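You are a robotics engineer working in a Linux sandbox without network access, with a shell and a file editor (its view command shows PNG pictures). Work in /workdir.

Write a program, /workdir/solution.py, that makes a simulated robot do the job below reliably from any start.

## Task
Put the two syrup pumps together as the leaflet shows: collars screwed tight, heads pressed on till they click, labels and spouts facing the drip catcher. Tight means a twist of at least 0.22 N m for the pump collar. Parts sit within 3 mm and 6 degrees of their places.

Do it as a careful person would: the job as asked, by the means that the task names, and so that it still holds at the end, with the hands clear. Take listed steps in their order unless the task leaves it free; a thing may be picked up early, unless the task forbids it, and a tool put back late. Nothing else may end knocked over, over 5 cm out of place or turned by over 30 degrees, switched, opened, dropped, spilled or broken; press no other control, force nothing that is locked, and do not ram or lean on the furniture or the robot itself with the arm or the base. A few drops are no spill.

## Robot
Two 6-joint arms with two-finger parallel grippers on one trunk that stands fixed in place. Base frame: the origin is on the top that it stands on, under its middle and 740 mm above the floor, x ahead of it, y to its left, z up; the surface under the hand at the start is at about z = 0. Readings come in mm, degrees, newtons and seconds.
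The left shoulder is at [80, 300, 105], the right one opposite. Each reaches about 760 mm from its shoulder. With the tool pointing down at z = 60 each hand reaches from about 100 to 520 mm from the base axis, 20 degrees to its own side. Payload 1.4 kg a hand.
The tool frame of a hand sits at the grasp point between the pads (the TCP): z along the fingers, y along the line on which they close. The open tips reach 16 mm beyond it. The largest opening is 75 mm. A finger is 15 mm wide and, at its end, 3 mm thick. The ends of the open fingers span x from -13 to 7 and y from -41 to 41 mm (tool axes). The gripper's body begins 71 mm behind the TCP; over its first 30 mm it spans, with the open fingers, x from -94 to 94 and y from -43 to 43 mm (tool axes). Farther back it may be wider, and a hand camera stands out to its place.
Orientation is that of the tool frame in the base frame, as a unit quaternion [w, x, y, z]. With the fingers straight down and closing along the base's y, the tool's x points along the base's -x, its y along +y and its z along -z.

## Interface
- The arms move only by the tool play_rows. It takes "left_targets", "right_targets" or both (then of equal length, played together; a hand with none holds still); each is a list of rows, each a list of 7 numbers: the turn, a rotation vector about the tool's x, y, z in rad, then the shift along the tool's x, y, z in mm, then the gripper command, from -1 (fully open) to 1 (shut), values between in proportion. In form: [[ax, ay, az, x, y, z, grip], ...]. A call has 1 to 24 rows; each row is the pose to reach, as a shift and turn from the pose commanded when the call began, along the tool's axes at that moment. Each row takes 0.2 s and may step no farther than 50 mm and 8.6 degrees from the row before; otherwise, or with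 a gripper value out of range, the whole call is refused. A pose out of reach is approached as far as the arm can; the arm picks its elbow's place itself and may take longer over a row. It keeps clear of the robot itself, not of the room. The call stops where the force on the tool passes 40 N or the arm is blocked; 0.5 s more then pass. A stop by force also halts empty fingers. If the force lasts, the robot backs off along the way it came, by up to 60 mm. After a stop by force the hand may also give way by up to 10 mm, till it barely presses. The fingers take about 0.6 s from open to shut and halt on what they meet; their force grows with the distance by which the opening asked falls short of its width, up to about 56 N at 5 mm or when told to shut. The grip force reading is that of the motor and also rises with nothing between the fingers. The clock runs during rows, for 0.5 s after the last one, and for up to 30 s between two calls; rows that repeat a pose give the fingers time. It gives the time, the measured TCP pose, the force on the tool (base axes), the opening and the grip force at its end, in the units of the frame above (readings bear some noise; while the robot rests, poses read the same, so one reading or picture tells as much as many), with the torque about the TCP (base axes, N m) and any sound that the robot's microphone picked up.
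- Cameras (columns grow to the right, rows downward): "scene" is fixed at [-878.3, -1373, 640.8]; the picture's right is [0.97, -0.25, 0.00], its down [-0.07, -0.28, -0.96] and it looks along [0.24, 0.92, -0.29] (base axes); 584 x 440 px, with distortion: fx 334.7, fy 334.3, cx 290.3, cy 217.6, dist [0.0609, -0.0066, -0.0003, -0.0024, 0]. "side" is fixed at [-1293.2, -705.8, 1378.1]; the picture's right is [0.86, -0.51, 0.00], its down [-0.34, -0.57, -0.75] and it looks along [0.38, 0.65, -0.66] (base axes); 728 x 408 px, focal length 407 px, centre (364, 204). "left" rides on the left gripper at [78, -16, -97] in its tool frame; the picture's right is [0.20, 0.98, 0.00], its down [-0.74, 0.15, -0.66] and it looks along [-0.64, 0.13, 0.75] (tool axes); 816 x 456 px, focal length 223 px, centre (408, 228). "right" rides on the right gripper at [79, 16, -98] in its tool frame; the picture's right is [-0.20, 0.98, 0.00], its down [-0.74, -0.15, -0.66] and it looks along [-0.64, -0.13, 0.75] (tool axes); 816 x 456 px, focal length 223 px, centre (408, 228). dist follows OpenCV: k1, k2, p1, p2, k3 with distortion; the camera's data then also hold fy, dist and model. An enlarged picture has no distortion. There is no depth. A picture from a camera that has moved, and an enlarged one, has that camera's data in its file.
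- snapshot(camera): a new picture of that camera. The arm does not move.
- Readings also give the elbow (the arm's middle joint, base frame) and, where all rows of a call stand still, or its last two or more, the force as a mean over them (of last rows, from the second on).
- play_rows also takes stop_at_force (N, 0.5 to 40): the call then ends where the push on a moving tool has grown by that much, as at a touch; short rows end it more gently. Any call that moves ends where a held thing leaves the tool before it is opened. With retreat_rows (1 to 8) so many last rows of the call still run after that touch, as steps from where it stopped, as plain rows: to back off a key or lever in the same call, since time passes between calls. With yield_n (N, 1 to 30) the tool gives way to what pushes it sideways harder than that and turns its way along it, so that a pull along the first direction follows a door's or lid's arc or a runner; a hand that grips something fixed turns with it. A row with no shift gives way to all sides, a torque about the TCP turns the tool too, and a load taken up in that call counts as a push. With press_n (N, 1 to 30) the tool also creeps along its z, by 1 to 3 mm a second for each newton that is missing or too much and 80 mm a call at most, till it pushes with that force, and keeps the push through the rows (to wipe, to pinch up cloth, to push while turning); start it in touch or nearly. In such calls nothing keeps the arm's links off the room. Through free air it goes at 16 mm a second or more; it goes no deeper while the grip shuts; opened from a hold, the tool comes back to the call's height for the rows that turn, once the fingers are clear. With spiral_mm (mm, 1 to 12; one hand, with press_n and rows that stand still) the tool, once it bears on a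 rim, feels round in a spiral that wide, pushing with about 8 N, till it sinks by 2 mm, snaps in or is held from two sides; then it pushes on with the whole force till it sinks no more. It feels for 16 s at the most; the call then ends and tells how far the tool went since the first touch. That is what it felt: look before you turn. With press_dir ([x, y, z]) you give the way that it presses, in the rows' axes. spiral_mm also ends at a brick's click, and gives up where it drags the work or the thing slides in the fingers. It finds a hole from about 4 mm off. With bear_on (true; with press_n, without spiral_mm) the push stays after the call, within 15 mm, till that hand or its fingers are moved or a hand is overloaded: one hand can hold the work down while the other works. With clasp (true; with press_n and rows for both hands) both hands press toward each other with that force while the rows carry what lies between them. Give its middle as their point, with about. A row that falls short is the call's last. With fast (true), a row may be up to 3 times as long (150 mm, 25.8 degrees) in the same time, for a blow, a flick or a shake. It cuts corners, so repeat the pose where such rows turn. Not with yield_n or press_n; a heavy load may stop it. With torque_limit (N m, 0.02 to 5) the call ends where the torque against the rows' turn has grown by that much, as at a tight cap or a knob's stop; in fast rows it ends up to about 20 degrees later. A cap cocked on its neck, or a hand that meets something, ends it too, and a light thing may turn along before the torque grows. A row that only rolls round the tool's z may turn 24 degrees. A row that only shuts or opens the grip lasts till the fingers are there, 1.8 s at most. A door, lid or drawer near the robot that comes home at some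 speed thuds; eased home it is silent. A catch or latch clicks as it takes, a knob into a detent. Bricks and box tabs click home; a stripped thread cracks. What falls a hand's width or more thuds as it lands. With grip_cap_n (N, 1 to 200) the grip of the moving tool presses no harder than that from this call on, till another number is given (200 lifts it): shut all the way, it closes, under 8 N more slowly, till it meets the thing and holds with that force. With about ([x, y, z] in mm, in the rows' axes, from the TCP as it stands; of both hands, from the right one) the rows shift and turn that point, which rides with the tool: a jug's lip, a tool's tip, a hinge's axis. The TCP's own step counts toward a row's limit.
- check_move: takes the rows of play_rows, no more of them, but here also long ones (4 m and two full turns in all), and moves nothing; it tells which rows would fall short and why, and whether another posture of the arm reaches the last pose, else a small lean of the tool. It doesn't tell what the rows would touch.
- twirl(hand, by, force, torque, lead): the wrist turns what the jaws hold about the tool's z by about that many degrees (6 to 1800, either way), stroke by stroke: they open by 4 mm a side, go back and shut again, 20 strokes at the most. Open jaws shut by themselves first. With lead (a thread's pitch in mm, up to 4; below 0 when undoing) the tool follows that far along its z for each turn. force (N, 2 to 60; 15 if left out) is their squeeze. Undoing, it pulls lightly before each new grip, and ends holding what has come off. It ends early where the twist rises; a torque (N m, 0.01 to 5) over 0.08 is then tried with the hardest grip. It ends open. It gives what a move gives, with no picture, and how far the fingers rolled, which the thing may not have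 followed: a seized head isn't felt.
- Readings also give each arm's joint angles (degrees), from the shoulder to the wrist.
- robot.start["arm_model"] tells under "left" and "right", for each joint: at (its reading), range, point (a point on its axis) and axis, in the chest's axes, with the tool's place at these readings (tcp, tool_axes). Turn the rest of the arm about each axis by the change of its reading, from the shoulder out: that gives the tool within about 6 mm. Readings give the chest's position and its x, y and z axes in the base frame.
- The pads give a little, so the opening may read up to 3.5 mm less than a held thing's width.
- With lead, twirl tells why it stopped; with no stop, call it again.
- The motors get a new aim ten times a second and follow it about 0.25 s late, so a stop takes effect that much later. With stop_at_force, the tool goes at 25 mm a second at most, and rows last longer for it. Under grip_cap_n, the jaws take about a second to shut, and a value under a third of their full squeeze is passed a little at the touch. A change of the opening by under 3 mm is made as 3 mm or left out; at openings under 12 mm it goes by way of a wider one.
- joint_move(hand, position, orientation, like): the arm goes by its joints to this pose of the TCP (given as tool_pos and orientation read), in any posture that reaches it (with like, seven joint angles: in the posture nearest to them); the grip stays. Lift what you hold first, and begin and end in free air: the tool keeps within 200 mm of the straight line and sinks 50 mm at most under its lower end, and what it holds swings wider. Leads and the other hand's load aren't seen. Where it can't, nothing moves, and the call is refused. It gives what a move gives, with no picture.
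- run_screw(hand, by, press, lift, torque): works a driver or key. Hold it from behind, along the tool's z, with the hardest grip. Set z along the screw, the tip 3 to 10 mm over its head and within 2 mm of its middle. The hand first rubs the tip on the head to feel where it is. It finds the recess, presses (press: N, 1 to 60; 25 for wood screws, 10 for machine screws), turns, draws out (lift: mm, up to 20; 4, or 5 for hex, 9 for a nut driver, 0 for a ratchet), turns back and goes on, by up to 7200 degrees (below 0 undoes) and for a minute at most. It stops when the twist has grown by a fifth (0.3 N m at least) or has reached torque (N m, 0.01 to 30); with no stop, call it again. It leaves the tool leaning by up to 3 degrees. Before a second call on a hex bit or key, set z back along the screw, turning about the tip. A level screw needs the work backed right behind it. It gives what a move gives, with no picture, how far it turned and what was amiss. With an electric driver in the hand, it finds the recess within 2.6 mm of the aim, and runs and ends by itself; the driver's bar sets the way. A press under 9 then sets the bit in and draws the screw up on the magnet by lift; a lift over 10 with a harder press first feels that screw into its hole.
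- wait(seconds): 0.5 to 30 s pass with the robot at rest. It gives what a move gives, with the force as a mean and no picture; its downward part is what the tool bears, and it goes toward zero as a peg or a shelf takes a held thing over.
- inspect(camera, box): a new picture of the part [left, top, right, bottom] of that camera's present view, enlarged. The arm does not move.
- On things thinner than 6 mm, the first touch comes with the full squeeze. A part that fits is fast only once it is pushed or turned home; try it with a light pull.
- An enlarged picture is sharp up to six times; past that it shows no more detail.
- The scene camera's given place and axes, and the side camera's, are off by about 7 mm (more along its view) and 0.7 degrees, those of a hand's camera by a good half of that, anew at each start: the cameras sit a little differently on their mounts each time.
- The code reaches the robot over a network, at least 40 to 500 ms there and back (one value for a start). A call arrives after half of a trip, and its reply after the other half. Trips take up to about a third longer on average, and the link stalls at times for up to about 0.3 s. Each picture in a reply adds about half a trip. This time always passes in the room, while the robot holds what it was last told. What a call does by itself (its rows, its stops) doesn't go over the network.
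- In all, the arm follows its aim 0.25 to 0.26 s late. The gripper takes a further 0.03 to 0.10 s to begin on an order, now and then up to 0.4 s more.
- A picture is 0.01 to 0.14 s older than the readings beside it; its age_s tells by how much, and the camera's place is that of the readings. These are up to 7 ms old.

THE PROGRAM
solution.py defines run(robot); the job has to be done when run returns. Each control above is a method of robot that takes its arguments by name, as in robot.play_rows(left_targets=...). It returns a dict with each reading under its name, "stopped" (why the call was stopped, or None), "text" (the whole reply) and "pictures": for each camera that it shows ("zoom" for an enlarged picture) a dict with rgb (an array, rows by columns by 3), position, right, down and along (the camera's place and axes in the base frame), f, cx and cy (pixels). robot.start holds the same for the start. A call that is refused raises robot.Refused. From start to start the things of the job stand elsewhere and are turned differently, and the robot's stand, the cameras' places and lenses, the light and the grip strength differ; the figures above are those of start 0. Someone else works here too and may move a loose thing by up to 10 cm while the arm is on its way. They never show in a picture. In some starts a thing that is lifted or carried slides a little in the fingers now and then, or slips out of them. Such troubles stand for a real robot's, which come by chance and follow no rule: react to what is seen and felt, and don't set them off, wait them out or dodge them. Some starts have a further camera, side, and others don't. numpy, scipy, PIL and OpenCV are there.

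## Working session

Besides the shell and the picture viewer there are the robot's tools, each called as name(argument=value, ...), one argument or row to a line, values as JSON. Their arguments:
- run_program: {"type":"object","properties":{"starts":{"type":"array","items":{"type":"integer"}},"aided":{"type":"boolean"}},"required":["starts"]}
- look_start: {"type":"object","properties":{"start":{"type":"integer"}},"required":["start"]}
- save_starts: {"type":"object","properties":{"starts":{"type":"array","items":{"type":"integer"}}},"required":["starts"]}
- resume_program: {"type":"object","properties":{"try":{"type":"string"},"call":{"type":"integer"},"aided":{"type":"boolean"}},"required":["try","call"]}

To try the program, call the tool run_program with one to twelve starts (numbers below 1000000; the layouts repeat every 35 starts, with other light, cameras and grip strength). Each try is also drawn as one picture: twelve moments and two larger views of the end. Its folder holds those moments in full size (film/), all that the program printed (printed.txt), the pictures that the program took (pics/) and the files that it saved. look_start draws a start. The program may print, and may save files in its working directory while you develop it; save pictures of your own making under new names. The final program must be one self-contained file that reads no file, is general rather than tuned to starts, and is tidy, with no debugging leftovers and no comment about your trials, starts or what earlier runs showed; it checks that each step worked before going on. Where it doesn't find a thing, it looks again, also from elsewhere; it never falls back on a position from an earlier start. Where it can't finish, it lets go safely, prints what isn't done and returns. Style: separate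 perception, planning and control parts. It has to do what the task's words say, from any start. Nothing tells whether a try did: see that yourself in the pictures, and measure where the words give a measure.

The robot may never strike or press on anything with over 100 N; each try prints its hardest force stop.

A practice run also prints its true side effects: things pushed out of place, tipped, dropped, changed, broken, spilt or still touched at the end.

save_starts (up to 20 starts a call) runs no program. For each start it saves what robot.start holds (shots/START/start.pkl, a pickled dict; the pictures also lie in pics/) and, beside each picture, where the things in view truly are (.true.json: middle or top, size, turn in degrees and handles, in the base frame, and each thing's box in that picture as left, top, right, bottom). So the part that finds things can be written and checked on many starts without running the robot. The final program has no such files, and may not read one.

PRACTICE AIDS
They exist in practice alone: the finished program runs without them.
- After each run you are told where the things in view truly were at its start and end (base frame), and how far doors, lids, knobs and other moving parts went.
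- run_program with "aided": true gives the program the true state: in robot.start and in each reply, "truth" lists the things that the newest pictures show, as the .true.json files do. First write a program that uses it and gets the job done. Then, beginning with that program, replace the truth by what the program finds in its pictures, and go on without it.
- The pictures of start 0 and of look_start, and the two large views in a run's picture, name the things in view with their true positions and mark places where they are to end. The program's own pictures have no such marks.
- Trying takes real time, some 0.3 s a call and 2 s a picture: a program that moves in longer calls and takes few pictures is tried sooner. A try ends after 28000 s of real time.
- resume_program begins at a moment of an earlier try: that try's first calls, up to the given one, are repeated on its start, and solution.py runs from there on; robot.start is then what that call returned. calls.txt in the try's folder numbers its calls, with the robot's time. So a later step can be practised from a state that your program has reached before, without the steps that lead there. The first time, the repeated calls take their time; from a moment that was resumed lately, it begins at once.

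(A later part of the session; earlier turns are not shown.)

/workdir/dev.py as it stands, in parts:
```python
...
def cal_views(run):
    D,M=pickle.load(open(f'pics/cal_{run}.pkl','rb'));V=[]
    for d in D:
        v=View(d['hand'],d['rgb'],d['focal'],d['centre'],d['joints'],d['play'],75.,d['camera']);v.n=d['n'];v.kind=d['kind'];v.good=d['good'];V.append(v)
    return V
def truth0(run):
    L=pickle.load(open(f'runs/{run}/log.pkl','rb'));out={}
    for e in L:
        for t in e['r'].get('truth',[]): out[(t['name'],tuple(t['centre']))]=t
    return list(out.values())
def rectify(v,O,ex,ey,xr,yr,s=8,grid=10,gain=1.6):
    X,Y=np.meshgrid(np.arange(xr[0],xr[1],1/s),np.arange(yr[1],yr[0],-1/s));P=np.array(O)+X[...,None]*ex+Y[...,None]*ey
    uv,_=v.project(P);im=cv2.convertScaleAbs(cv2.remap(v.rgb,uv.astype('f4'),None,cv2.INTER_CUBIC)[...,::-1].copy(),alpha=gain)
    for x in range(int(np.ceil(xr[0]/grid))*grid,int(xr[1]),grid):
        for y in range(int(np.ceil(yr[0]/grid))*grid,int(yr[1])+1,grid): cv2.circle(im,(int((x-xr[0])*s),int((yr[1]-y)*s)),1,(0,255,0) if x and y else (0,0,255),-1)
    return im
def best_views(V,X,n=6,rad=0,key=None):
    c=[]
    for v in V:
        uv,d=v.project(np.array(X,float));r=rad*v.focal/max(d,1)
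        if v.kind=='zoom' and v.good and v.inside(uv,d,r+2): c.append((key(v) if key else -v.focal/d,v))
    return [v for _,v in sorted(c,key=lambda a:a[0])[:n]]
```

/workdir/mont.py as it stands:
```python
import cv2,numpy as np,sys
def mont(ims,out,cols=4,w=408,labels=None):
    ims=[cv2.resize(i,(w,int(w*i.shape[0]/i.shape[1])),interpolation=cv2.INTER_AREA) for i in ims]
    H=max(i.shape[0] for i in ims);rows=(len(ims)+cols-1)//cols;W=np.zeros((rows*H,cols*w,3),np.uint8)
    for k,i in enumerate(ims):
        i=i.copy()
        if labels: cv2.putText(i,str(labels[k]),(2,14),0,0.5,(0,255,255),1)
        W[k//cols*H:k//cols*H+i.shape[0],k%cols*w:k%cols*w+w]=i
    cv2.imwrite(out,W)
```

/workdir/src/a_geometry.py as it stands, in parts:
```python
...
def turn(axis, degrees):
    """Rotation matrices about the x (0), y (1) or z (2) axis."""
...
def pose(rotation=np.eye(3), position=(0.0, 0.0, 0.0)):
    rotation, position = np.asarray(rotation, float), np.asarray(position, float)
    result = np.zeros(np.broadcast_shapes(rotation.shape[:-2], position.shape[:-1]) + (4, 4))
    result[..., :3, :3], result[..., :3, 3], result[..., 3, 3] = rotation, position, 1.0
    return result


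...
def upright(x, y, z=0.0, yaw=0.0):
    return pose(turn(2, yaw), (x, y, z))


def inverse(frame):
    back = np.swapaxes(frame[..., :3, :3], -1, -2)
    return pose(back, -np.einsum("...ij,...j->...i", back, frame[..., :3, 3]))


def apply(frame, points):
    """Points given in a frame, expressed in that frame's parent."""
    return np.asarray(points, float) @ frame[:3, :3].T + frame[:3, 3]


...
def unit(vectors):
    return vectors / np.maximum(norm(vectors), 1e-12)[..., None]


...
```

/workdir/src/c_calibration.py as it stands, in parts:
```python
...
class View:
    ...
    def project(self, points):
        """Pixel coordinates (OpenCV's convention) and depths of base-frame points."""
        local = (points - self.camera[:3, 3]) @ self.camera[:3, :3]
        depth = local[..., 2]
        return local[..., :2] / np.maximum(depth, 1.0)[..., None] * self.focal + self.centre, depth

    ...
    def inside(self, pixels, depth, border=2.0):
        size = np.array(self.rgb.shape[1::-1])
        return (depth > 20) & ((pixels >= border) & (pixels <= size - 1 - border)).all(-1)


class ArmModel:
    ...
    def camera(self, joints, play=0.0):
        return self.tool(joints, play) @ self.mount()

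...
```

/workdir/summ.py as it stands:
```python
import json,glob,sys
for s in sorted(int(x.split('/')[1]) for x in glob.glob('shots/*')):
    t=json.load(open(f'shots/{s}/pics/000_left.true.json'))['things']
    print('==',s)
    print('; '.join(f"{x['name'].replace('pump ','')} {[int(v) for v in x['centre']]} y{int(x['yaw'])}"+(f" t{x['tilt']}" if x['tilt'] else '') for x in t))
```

View /workdir/start0/pics/000_left.png

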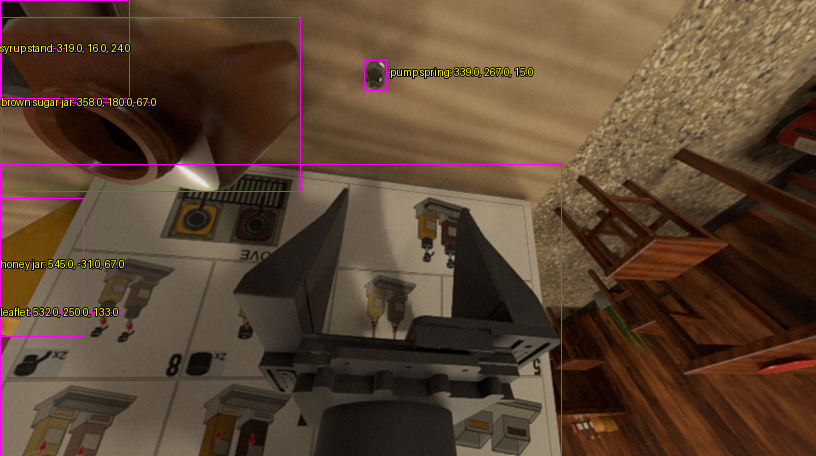

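```bash
cd /workdir && python3 summ.py | cut -c1-900 | head -24; cat shots/0/pics/000_left.true.json | head -c 2500
```

```text
== 0
syrup stand [319, 16, 24] y-95; drip catcher [195, 30, 9] y-90; brown sugar jar [358, 180, 67] y85; barrel [145, 167, 11] y-90 t85; spring [339, 267, 15] y7; honey jar [545, -31, 67] y-38; barrel [187, -313, 11] y109 t85; plunger [290, -187, 46] y-83; collar [30, 138, 16] y128; head [270, 194, 14] y-111; collar [127, 34, 16] y-169; head [404, -179, 14] y84; leaflet [532, 250, 133] y-89; parts drainer [294, -215, 24] y-83; parts drainer [235, 313, 24] y-84; rice box cover [363, -500, 18] y-90
== 1
syrup stand [500, -159, 24] y9; drip catcher [287, -76, 9] y170; brown sugar jar [173, 96, 67] y-126; barrel [347, 237, 14] y91 t88; spring [364, 24, 15] y170; plunger [307, 218, 46] y-85; honey jar [483, -324, 67] y110; barrel [188, -190, 11] y-50 t85; spring [370, -222, 15] y-3; collar [402, 312, 16] y72; head [205, 360, 14] y173; collar [366, -309, 16] y-176; head [399, 115, 14] y40; parts drainer [295, -270, 24] y-90; parts drainer [305, 246, 24] y-85; leaflet [561, 181, 133] y-86
== 2
syrup stand [380, -29, 24] y-87; drip catcher [112, -49, 9] y-87; brown sugar jar [407, 130, 67] y164; barrel [278, 212, 14] y-61 t88; plunger [320, 198, 46] y-92; honey jar [503, -178, 67] y-176; barrel [208, -223, 14] y-95 t88; spring [339, -199, 15] y175; plunger [262, -271, 46] y-84; collar [434, 325, 16] y-74; head [271, 31, 14] y167; collar [626, -171, 16] y7; head [423, -320, 14] y70; parts drainer [321, 226, 24] y-92; parts drainer [264, -299, 24] y-84; leaflet [598, 156, 133] y-88
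== 3
syrup stand [376, -27, 24] y-92; drip catcher [177, 72, 9] y178; brown sugar jar [164, 210, 67] y-69; barrel [376, 260, 11] y-21 t85; honey jar [543, -102, 67] y-50; barrel [125, -129, 11] y166 t85; collar [424, 123, 16] y-90; head [182, 334, 14] y121; collar [453, -173, 16] y172; head [183, -246, 14] y-93; parts drainer [310, -259, 24] y-85; parts drainer [295, 230, 24] y-90; leaflet [604, 180, 133] y-90; rice box cover [413, -550, 18] y-90; long divider [281, -550, 24] y-90; short divider [245, -550, 24] y-90
== 4
syrup stand [395, 391, 24] y-102; drip catcher [262, 420, 9] y-88; brown sugar jar [448, 537, 67] y93; barrel [144, 504, 11] y30 t85; spring [437, 649, 15] y-42; plunger [363, 590, 46] y-90; honey jar [570, 303, 67] y114; barrel [113, 2, 11] y-38 t85; plunger [306, 162, 46] y-91; collar [225, 691, 16] y-104; head [292, 733, 14] y-12; collar [485, 69, 16] y72; head [181, 207, 14] y-9; lacquer rice box [375, -435, 25] y-90; rice box cover [413, -150, 18] y-90; long divider [281, -150, 24] y-90
== 5
syrup stand [371, 226, 24] y3; drip catcher [140, 137, 9] y-159; brown sugar jar [152, 406, 67] y-76; barrel [233, 306, 11] y-7 t85; plunger [295, 402, 46] y-90; honey jar [431, -92, 67] y-11; barrel [514, 30, 11] y88 t85; spring [355, -31, 15] y-150; plunger [295, -42, 46] y-90; collar [452, 468, 16] y87; head [162, 256, 14] y-1; collar [638, 10, 16] y83; head [144, -72, 14] y41; rice box cover [413, -350, 18] y-90; long divider [281, -350, 24] y-90; short divider [245, -350, 24] y-90
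== 6
syrup stand [370, -20, 24] y-88; drip catcher [178, 14, 9] y-173; brown sugar jar [383, 164, 67] y-115; barrel [150, 139, 11] y27 t85; spring [364, 313, 15] y-163; honey jar [415, -239, 67] y6; barrel [174, -273, 11] y174 t85; spring [429, -141, 15] y38; plunger [299, -221, 46] y-92; collar [415, 307, 16] y-85; head [183, 258, 14] y-91; collar [406, -328, 16] y56; head [136, -133, 14] y-135; parts drainer [299, -248, 24] y-92; parts drainer [295, 230, 24] y-90; long divider [281, -550, 24] y-90
== 7
syrup stand [318, 121, 24] y3; drip catcher [147, 103, 9] y-108; brown sugar jar [424, 516, 67] y58; barrel [410, 394, 11] y-151 t85; spring [467, 129, 15] y-90; plunger [295, 352, 46] y-90; honey jar [374, -17, 67] y62; barrel [610, -75, 11] y-82 t85; spring [211, -114, 15] y162; plunger [283, -114, 46] y-94; collar [145, 320, 16] y12; head [175, 515, 14] y-1; collar [494, -217, 16] y145; head [257, -6, 14] y-23; rice box cover [413, -400, 18] y-90; parts drainer [295, 380, 24] y-90
== 8
syrup stand [391, 204, 24] y-96; drip catcher [234, 172, 9] y70; brown sugar jar [389, 465, 67] y-141; barrel [175, 494, 19] y118 t93; spring [378, 379, 15] y140; plunger [225, 411, 46] y-75; honey jar [492, 2, 67] y104; barrel [341, -139, 15] y-45 t80; spring [410, 45, 15] y-160; collar [394, 563, 16] y-20; head [472, 501, 14] y-11; collar [545, -148, 16] y92; head [116, 33, 14] y116; rice box cover [413, -350, 18] y-90; parts drainer [218, 438, 24] y-75; long divider [281, -350, 24] y-90
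== 9
syrup stand [408, 6, 24] y-90; drip catcher [202, -86, 9] y-1; brown sugar jar [374, 172, 67] y90; barrel [217, 44, 11] y82 t85; spring [94, 170, 15] y150; honey jar [562, -174, 67] y170; barrel [192, -258, 11] y-77 t85; spring [508, -398, 15] y-87; plunger [332, -250, 46] y-103; collar [238, 402, 16] y123; head [387, 316, 14] y109; collar [472, -225, 16] y-137; head [199, -169, 14] y-123; parts drainer [326, -278, 24] y-103; parts drainer [285, 240, 24] y-88; leaflet [608, 176, 133] y-90
== 10
syrup stand [368, 78, 24] y-87; drip catcher [134, 101, 9] y34; brown sugar jar [459, 264, 67] y-101; barrel [340, 317, 15] y-82 t80; plunger [284, 279, 46] y-88; honey jar [397, -90, 67] y12; barrel [452, -223, 11] y-28 t85; spring [459, -95, 15] y-30; collar [341, 461, 16] y-162; head [122, 404, 14] y162; collar [588, -116, 16] y105; head [136, -58, 14] y-131; parts drainer [282, 307, 24] y-88; rice box cover [413, -450, 18] y-90; parts drainer [281, -187, 24] y-91; leaflet [606, 300, 133] y-91
== 11
syrup stand [369, 181, 24] y11; drip catcher [155, 141, 9] y2; brown sugar jar [139, 435, 67] y150; barrel [449, 542, 11] y-145 t85; plunger [310, 443, 46] y-91; honey jar [529, -146, 67] y69; barrel [572, -5, 11] y-106 t85; spring [431, -138, 15] y-73; collar [390, 521, 16] y106; head [190, 256, 14] y66; collar [144, -42, 16] y95; head [145, 57, 14] y172; rice box cover [413, -350, 18] y-90; long divider [281, -350, 24] y-90; short divider [245, -350, 24] y-90; divider stand [245, -350, 9] y-90
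{"time_s": 0.0, "things": [{"name": "syrup stand", "centre": [319.0, 16.0, 24.0], "size": [176.0, 132.0, 48.0], "yaw": -95.0, "tilt": 0, "foot_top_z": [0.0, 48.0], "box": [0, 0, 129, 98]}, {"name": "drip catcher", "centre": [195.0, 30.0, 9.0], "size": [160.0, 54.0, 17.0], "yaw": -90.0, "tilt": 0, "foot_top_z": [0.0, 17.0]}, {"name": "brown sugar jar", "centre": [358.0, 180.0, 67.0], "size": [56.0, 56.0, 134.0], "yaw": 85.0, "tilt": 0, "foot_top_z": [0.0, 134.0], "box": [1, 17, 300, 191]}, {"name": "pump barrel", "centre": [145.0, 167.0, 11.0], "size": [32.0, 32.0, 133.0], "yaw": -90.0, "tilt": 85, "foot_top_z": [-14.0, 36.0]}, {"name": "pump spring", "centre": [339.0, 267.0, 15.0], "size": [14.0, 14.0, 30.0], "yaw": 7.0, "tilt": 0, "foot_top_z": [0.0, 30.0], "box": [364, 60, 386, 90]}, {"name": "honey jar", "centre": [545.0, -31.0, 67.0], "size": [56.0, 56.0, 134.0], "yaw": -38.0, "tilt": 0, "foot_top_z": [0.0, 134.0], "box": [0, 198, 83, 336]}, {"name": "pump barrel", "centre": [187.0, -313.0, 11.0], "size": [32.0, 32.0, 133.0], "yaw": 109.0, "tilt": 85, "foot_top_z": [-14.0, 36.0]}, {"name": "pump plunger", "centre": [290.0, -187.0, 46.0], "size": [16.0, 16.0, 75.0], "yaw": -83.0, "tilt": 0, "foot_top_z": [8.0, 83.0]}, {"name": "pump collar", "centre": [30.0, 138.0, 16.0], "size": [42.0, 42.0, 31.0], "yaw": 128.0, "tilt": 0, "foot_top_z": [0.0, 31.0]}, {"name": "pump head", "centre": [270.0, 194.0, 14.0], "size": [28.0, 72.0, 27.0], "yaw": -111.0, "tilt": 0, "foot_top_z": [0.0, 27.0]}, {"name": "pump collar", "centre": [127.0, 34.0, 16.0], "size": [42.0, 42.0, 31.0], "yaw": -169.0, "tilt": 0, "foot_top_z": [0.0, 31.0]}, {"name": "pump head", "centre": [404.0, -179.0, 14.0], "size": [28.0, 72.0, 27.0], "yaw": 84.0, "tilt": 0, "foot_top_z": [0.0, 27.0]}, {"name": "leaflet",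 "centre": [532.0, 250.0, 133.0], "size": [420.0, 193.0, 265.0], "yaw": -89.0, "tilt": 0, "foot_top_z": [0.0, 265.0], "box": [0, 164, 561, 456]}, {"name": "parts drainer", "centre": [294.0, -215.0, 24.0], "size": [220.0, 60.0, 48.0], "yaw": -83.0, "tilt": 0, "foot_top_z": [0.0, 48.0]}, {"name": "parts drainer", "centre": [235.0, 313.0, 24.0], "size": [220.0, 60.0, 48.0], "yaw": -84.0, "tilt": 0, "foot_top_z": [0.0, 48.0]}, {"name": "rice box cover", "centre": [363.0, -500.0, 18.0], "size": [245.0, 170.0, 35.0], "yaw": -90.0, "tilt": 0, "foot_top_z": [0.0, 35.0]}]}
```

```bash
cd /workdir && cat > t.py <<'E'
exec(open('dev.py').read())
ims=[cv2.convertScaleAbs(cv2.imread(f'runs/007_start1/im{n:04d}.png'),alpha=1.5) for n in (148,125,83,92,46,86)]
mont(ims,'pics/a.png',cols=2,w=816,labels=(148,125,83,92,46,86))
E
python3 t.py
```

```text
(no output)
```

View /workdir/pics/a.png

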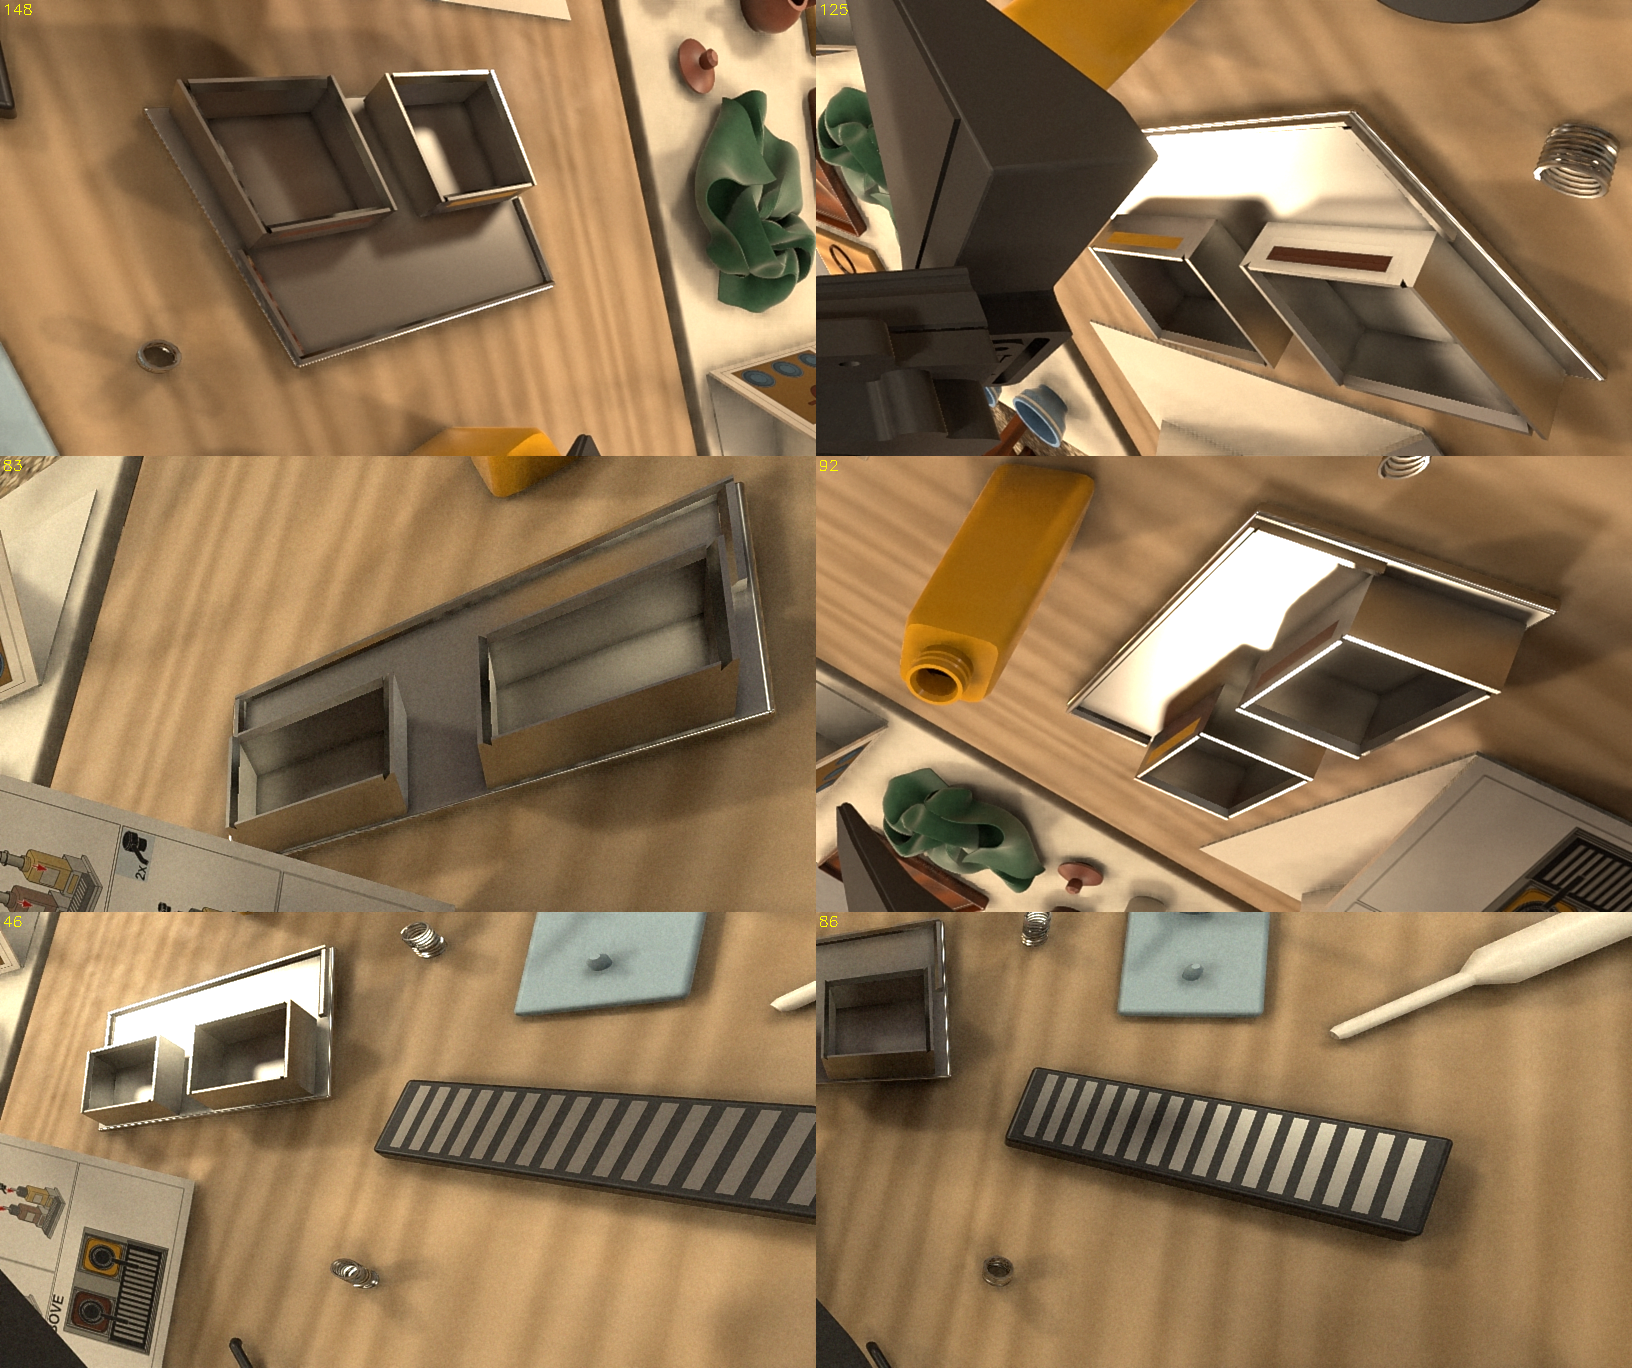

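```bash
cd /workdir && cat > t.py <<'E'
exec(open('dev.py').read())
V=cal_views('007_start1');by={v.n:v for v in V}
R=turn(2,9);O=np.array([500,-159,0.])
ims=[]
for n,z in((148,48),(92,48),(148,4),(125,4)):
    ims.append(rectify(by[n],O+(0,0,z),R[:,0],R[:,1],(-100,100),(-80,80),s=4.5,gain=1.3))
mont(ims,'pics/a.png',cols=2,w=900)
for n in(148,92,125,83):print(n,by[n].hand,apply(inverse(upright(500,-159,0,9)),by[n].camera[:3,3]))
E
python3 t.py
```

```text
148 right [-172.52  -62.67  423.65]
92 right [-361.7  -161.65  373.14]
125 right [-274.23 -240.64  344.34]
83 left [-45.55 428.47 537.  ]
```

View /workdir/pics/a.png

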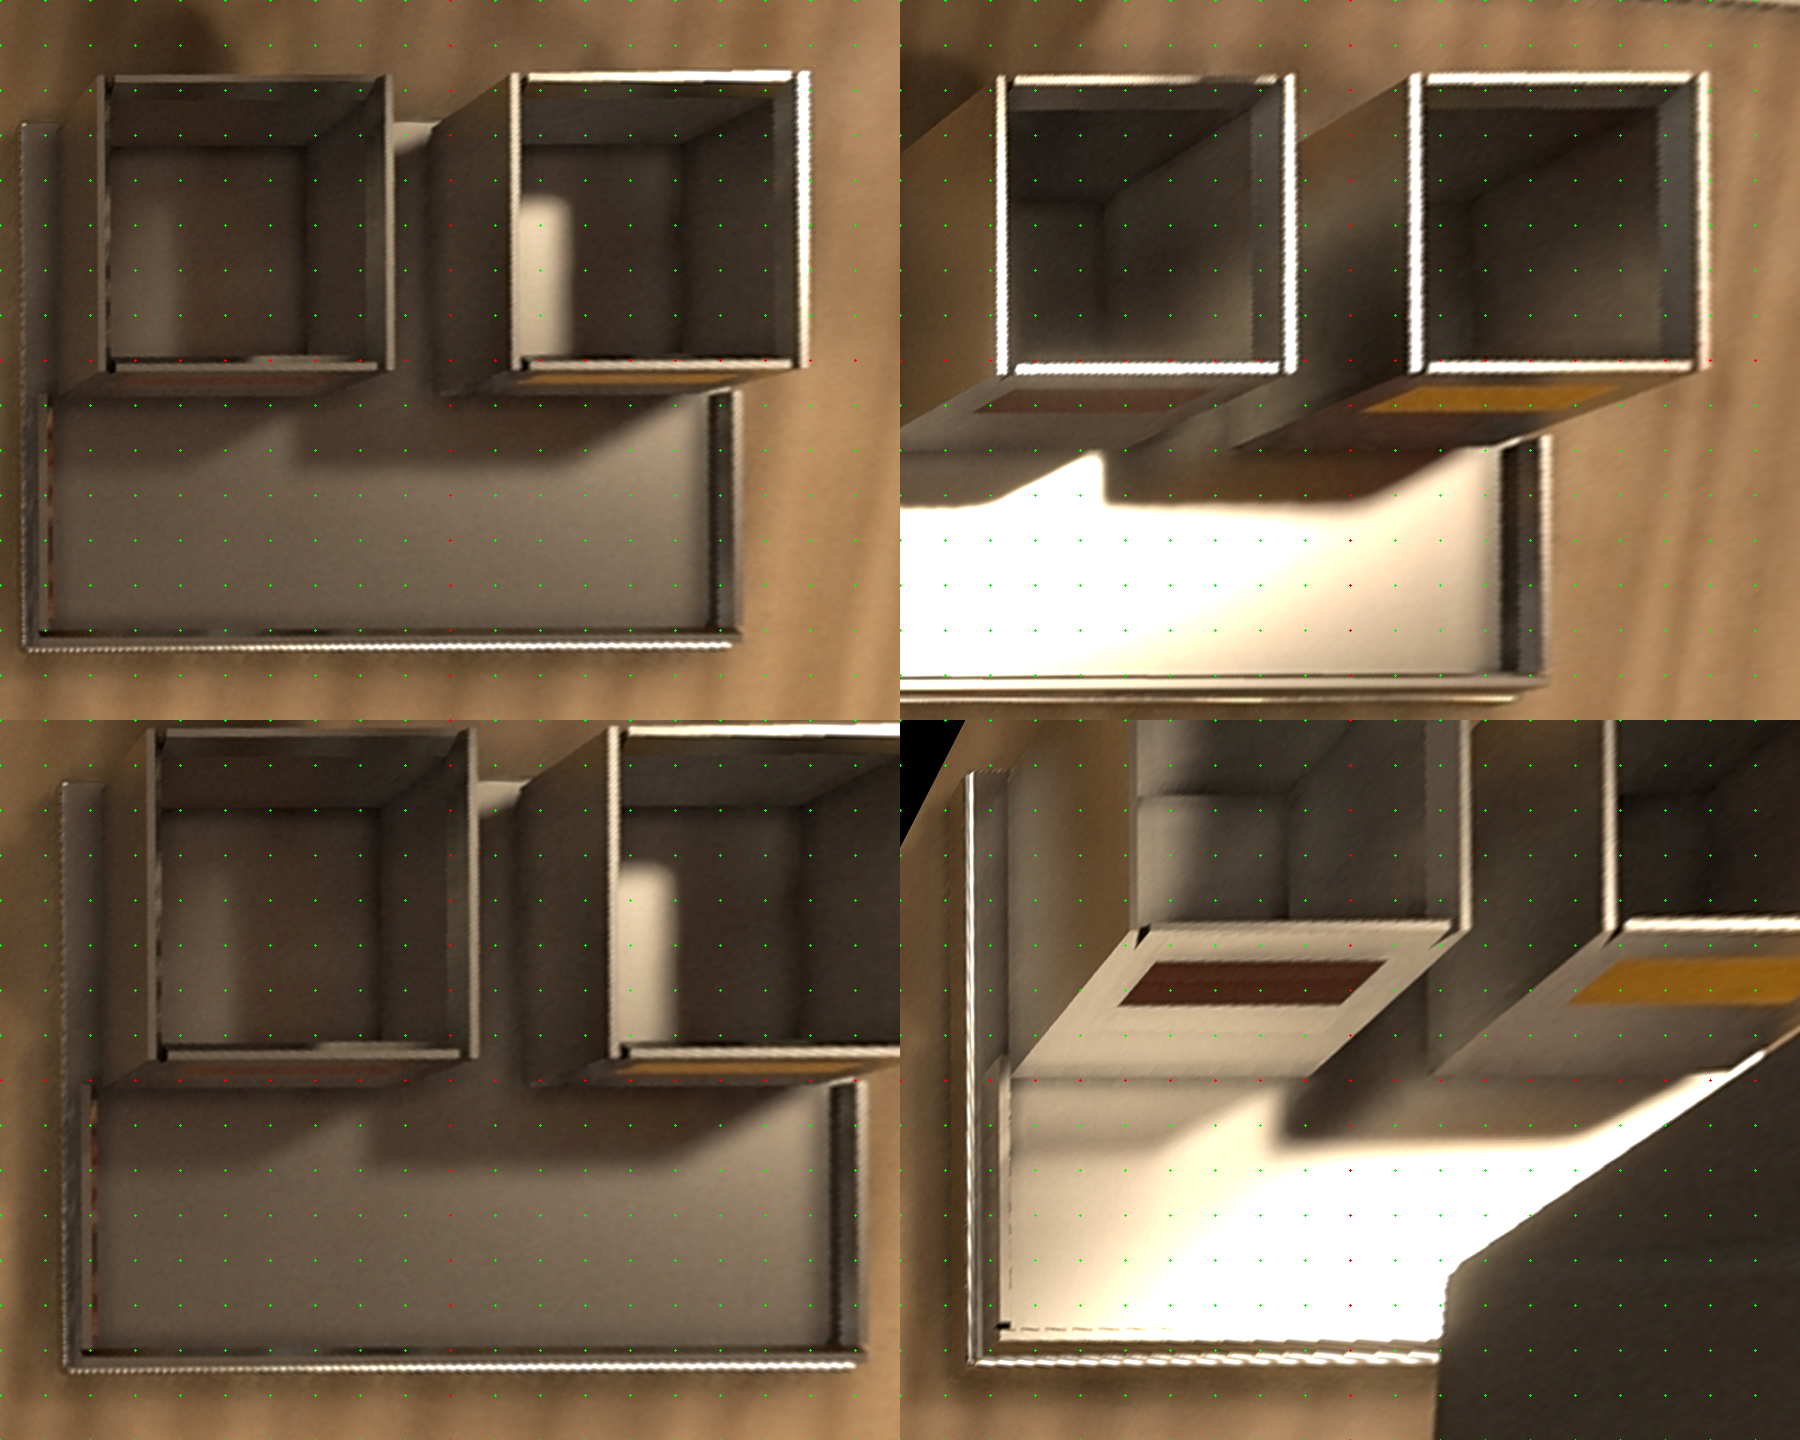

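```bash
cd /workdir && cat > t.py <<'E'
exec(open('dev.py').read())
V=cal_views('007_start1');by={v.n:v for v in V}
T=truth0('007_start1')
ims=[]
def topviews(X,n,rad,kinds=('zoom','snap')):
    c=[]
    for v in V:
        uv,d=v.project(np.array(X,float));r=rad*v.focal/max(d,1)
        w=unit(v.camera[:3,3]-X)
        if v.good and v.inside(uv,d,r+2) and not(v.kind=='snap' and uv[1]>170 and 200<uv[0]<620): c.append((-v.focal/d*w[2]**2,v))
    return [v for _,v in sorted(c,key=lambda a:a[0])[:n]]
R=turn(2,-85);O=np.array([305,246,8.])
for v in topviews(O,2,100): ims.append(rectify(v,O,R[:,0],R[:,1],(-120,120),(-45,45),s=3.75,gain=1.3));print(v.n,apply(inverse(pose(R,O)),v.camera[:3,3]))
R=turn(2,-90);O=np.array([295,-270,8.])
for v in topviews(O,2,100): ims.append(rectify(v,O,R[:,0],R[:,1],(-120,120),(-45,45),s=3.75,gain=1.3));print(v.n,apply(inverse(pose(R,O)),v.camera[:3,3]))
R=turn(2,170);O=np.array([287,-76,17.])
for v in topviews(O,2,80): ims.append(rectify(v,O,R[:,0],R[:,1],(-90,90),(-34,34),s=5,gain=1.3));print(v.n,apply(inverse(pose(R,O)),v.camera[:3,3]))
mont(ims,'pics/a.png',cols=2,w=900)
ims=[]
for run in('007_start1','007_start6'):
    V=cal_views(run)
    for t in truth0(run):
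        if 'spring' in t['name']:
            X=np.array(t['centre'],float)
            for v in best_views(V,X,2,20):
                w=unit(v.camera[:3,3]-X);ex=unit(np.cross(UP,w));ey=np.cross(w,ex)
                ims.append(rectify(v,X,ex,ey,(-22,22),(-24,24),s=5,gain=1.3))
for run in('007_start1','007_start6'):
    V=cal_views(run)
    for t in truth0(run):
        if 'jar' in t['name']:
            R=turn(2,t['yaw']);X=np.array(t['centre'],float)-R[:,1]*28
            c=[(-(v.focal/v.project(X)[1])*(unit(v.camera[:3,3]-X)@-R[:,1]),v) for v in V if v.good and v.inside(*v.project(X),30)]
            for s,v in sorted(c,key=lambda a:a[0])[:2]: ims.append(rectify(v,X*(1,1,0),R[:,0],UP,(-50,50),(-5,140),s=2.2,gain=1.3))
mont(ims,'pics/b.png',cols=8,w=220)
E
python3 t.py
```

```text
68 [ 99.6  -51.87 549.82]
102 [ 499.07 -130.47  237.23]
146 [-22.11  44.41 415.65]
166 [ 12.02  28.95 393.9 ]
86 [ -47.04 -212.52  537.78]
168 [-72.17 196.48 384.9 ]
```

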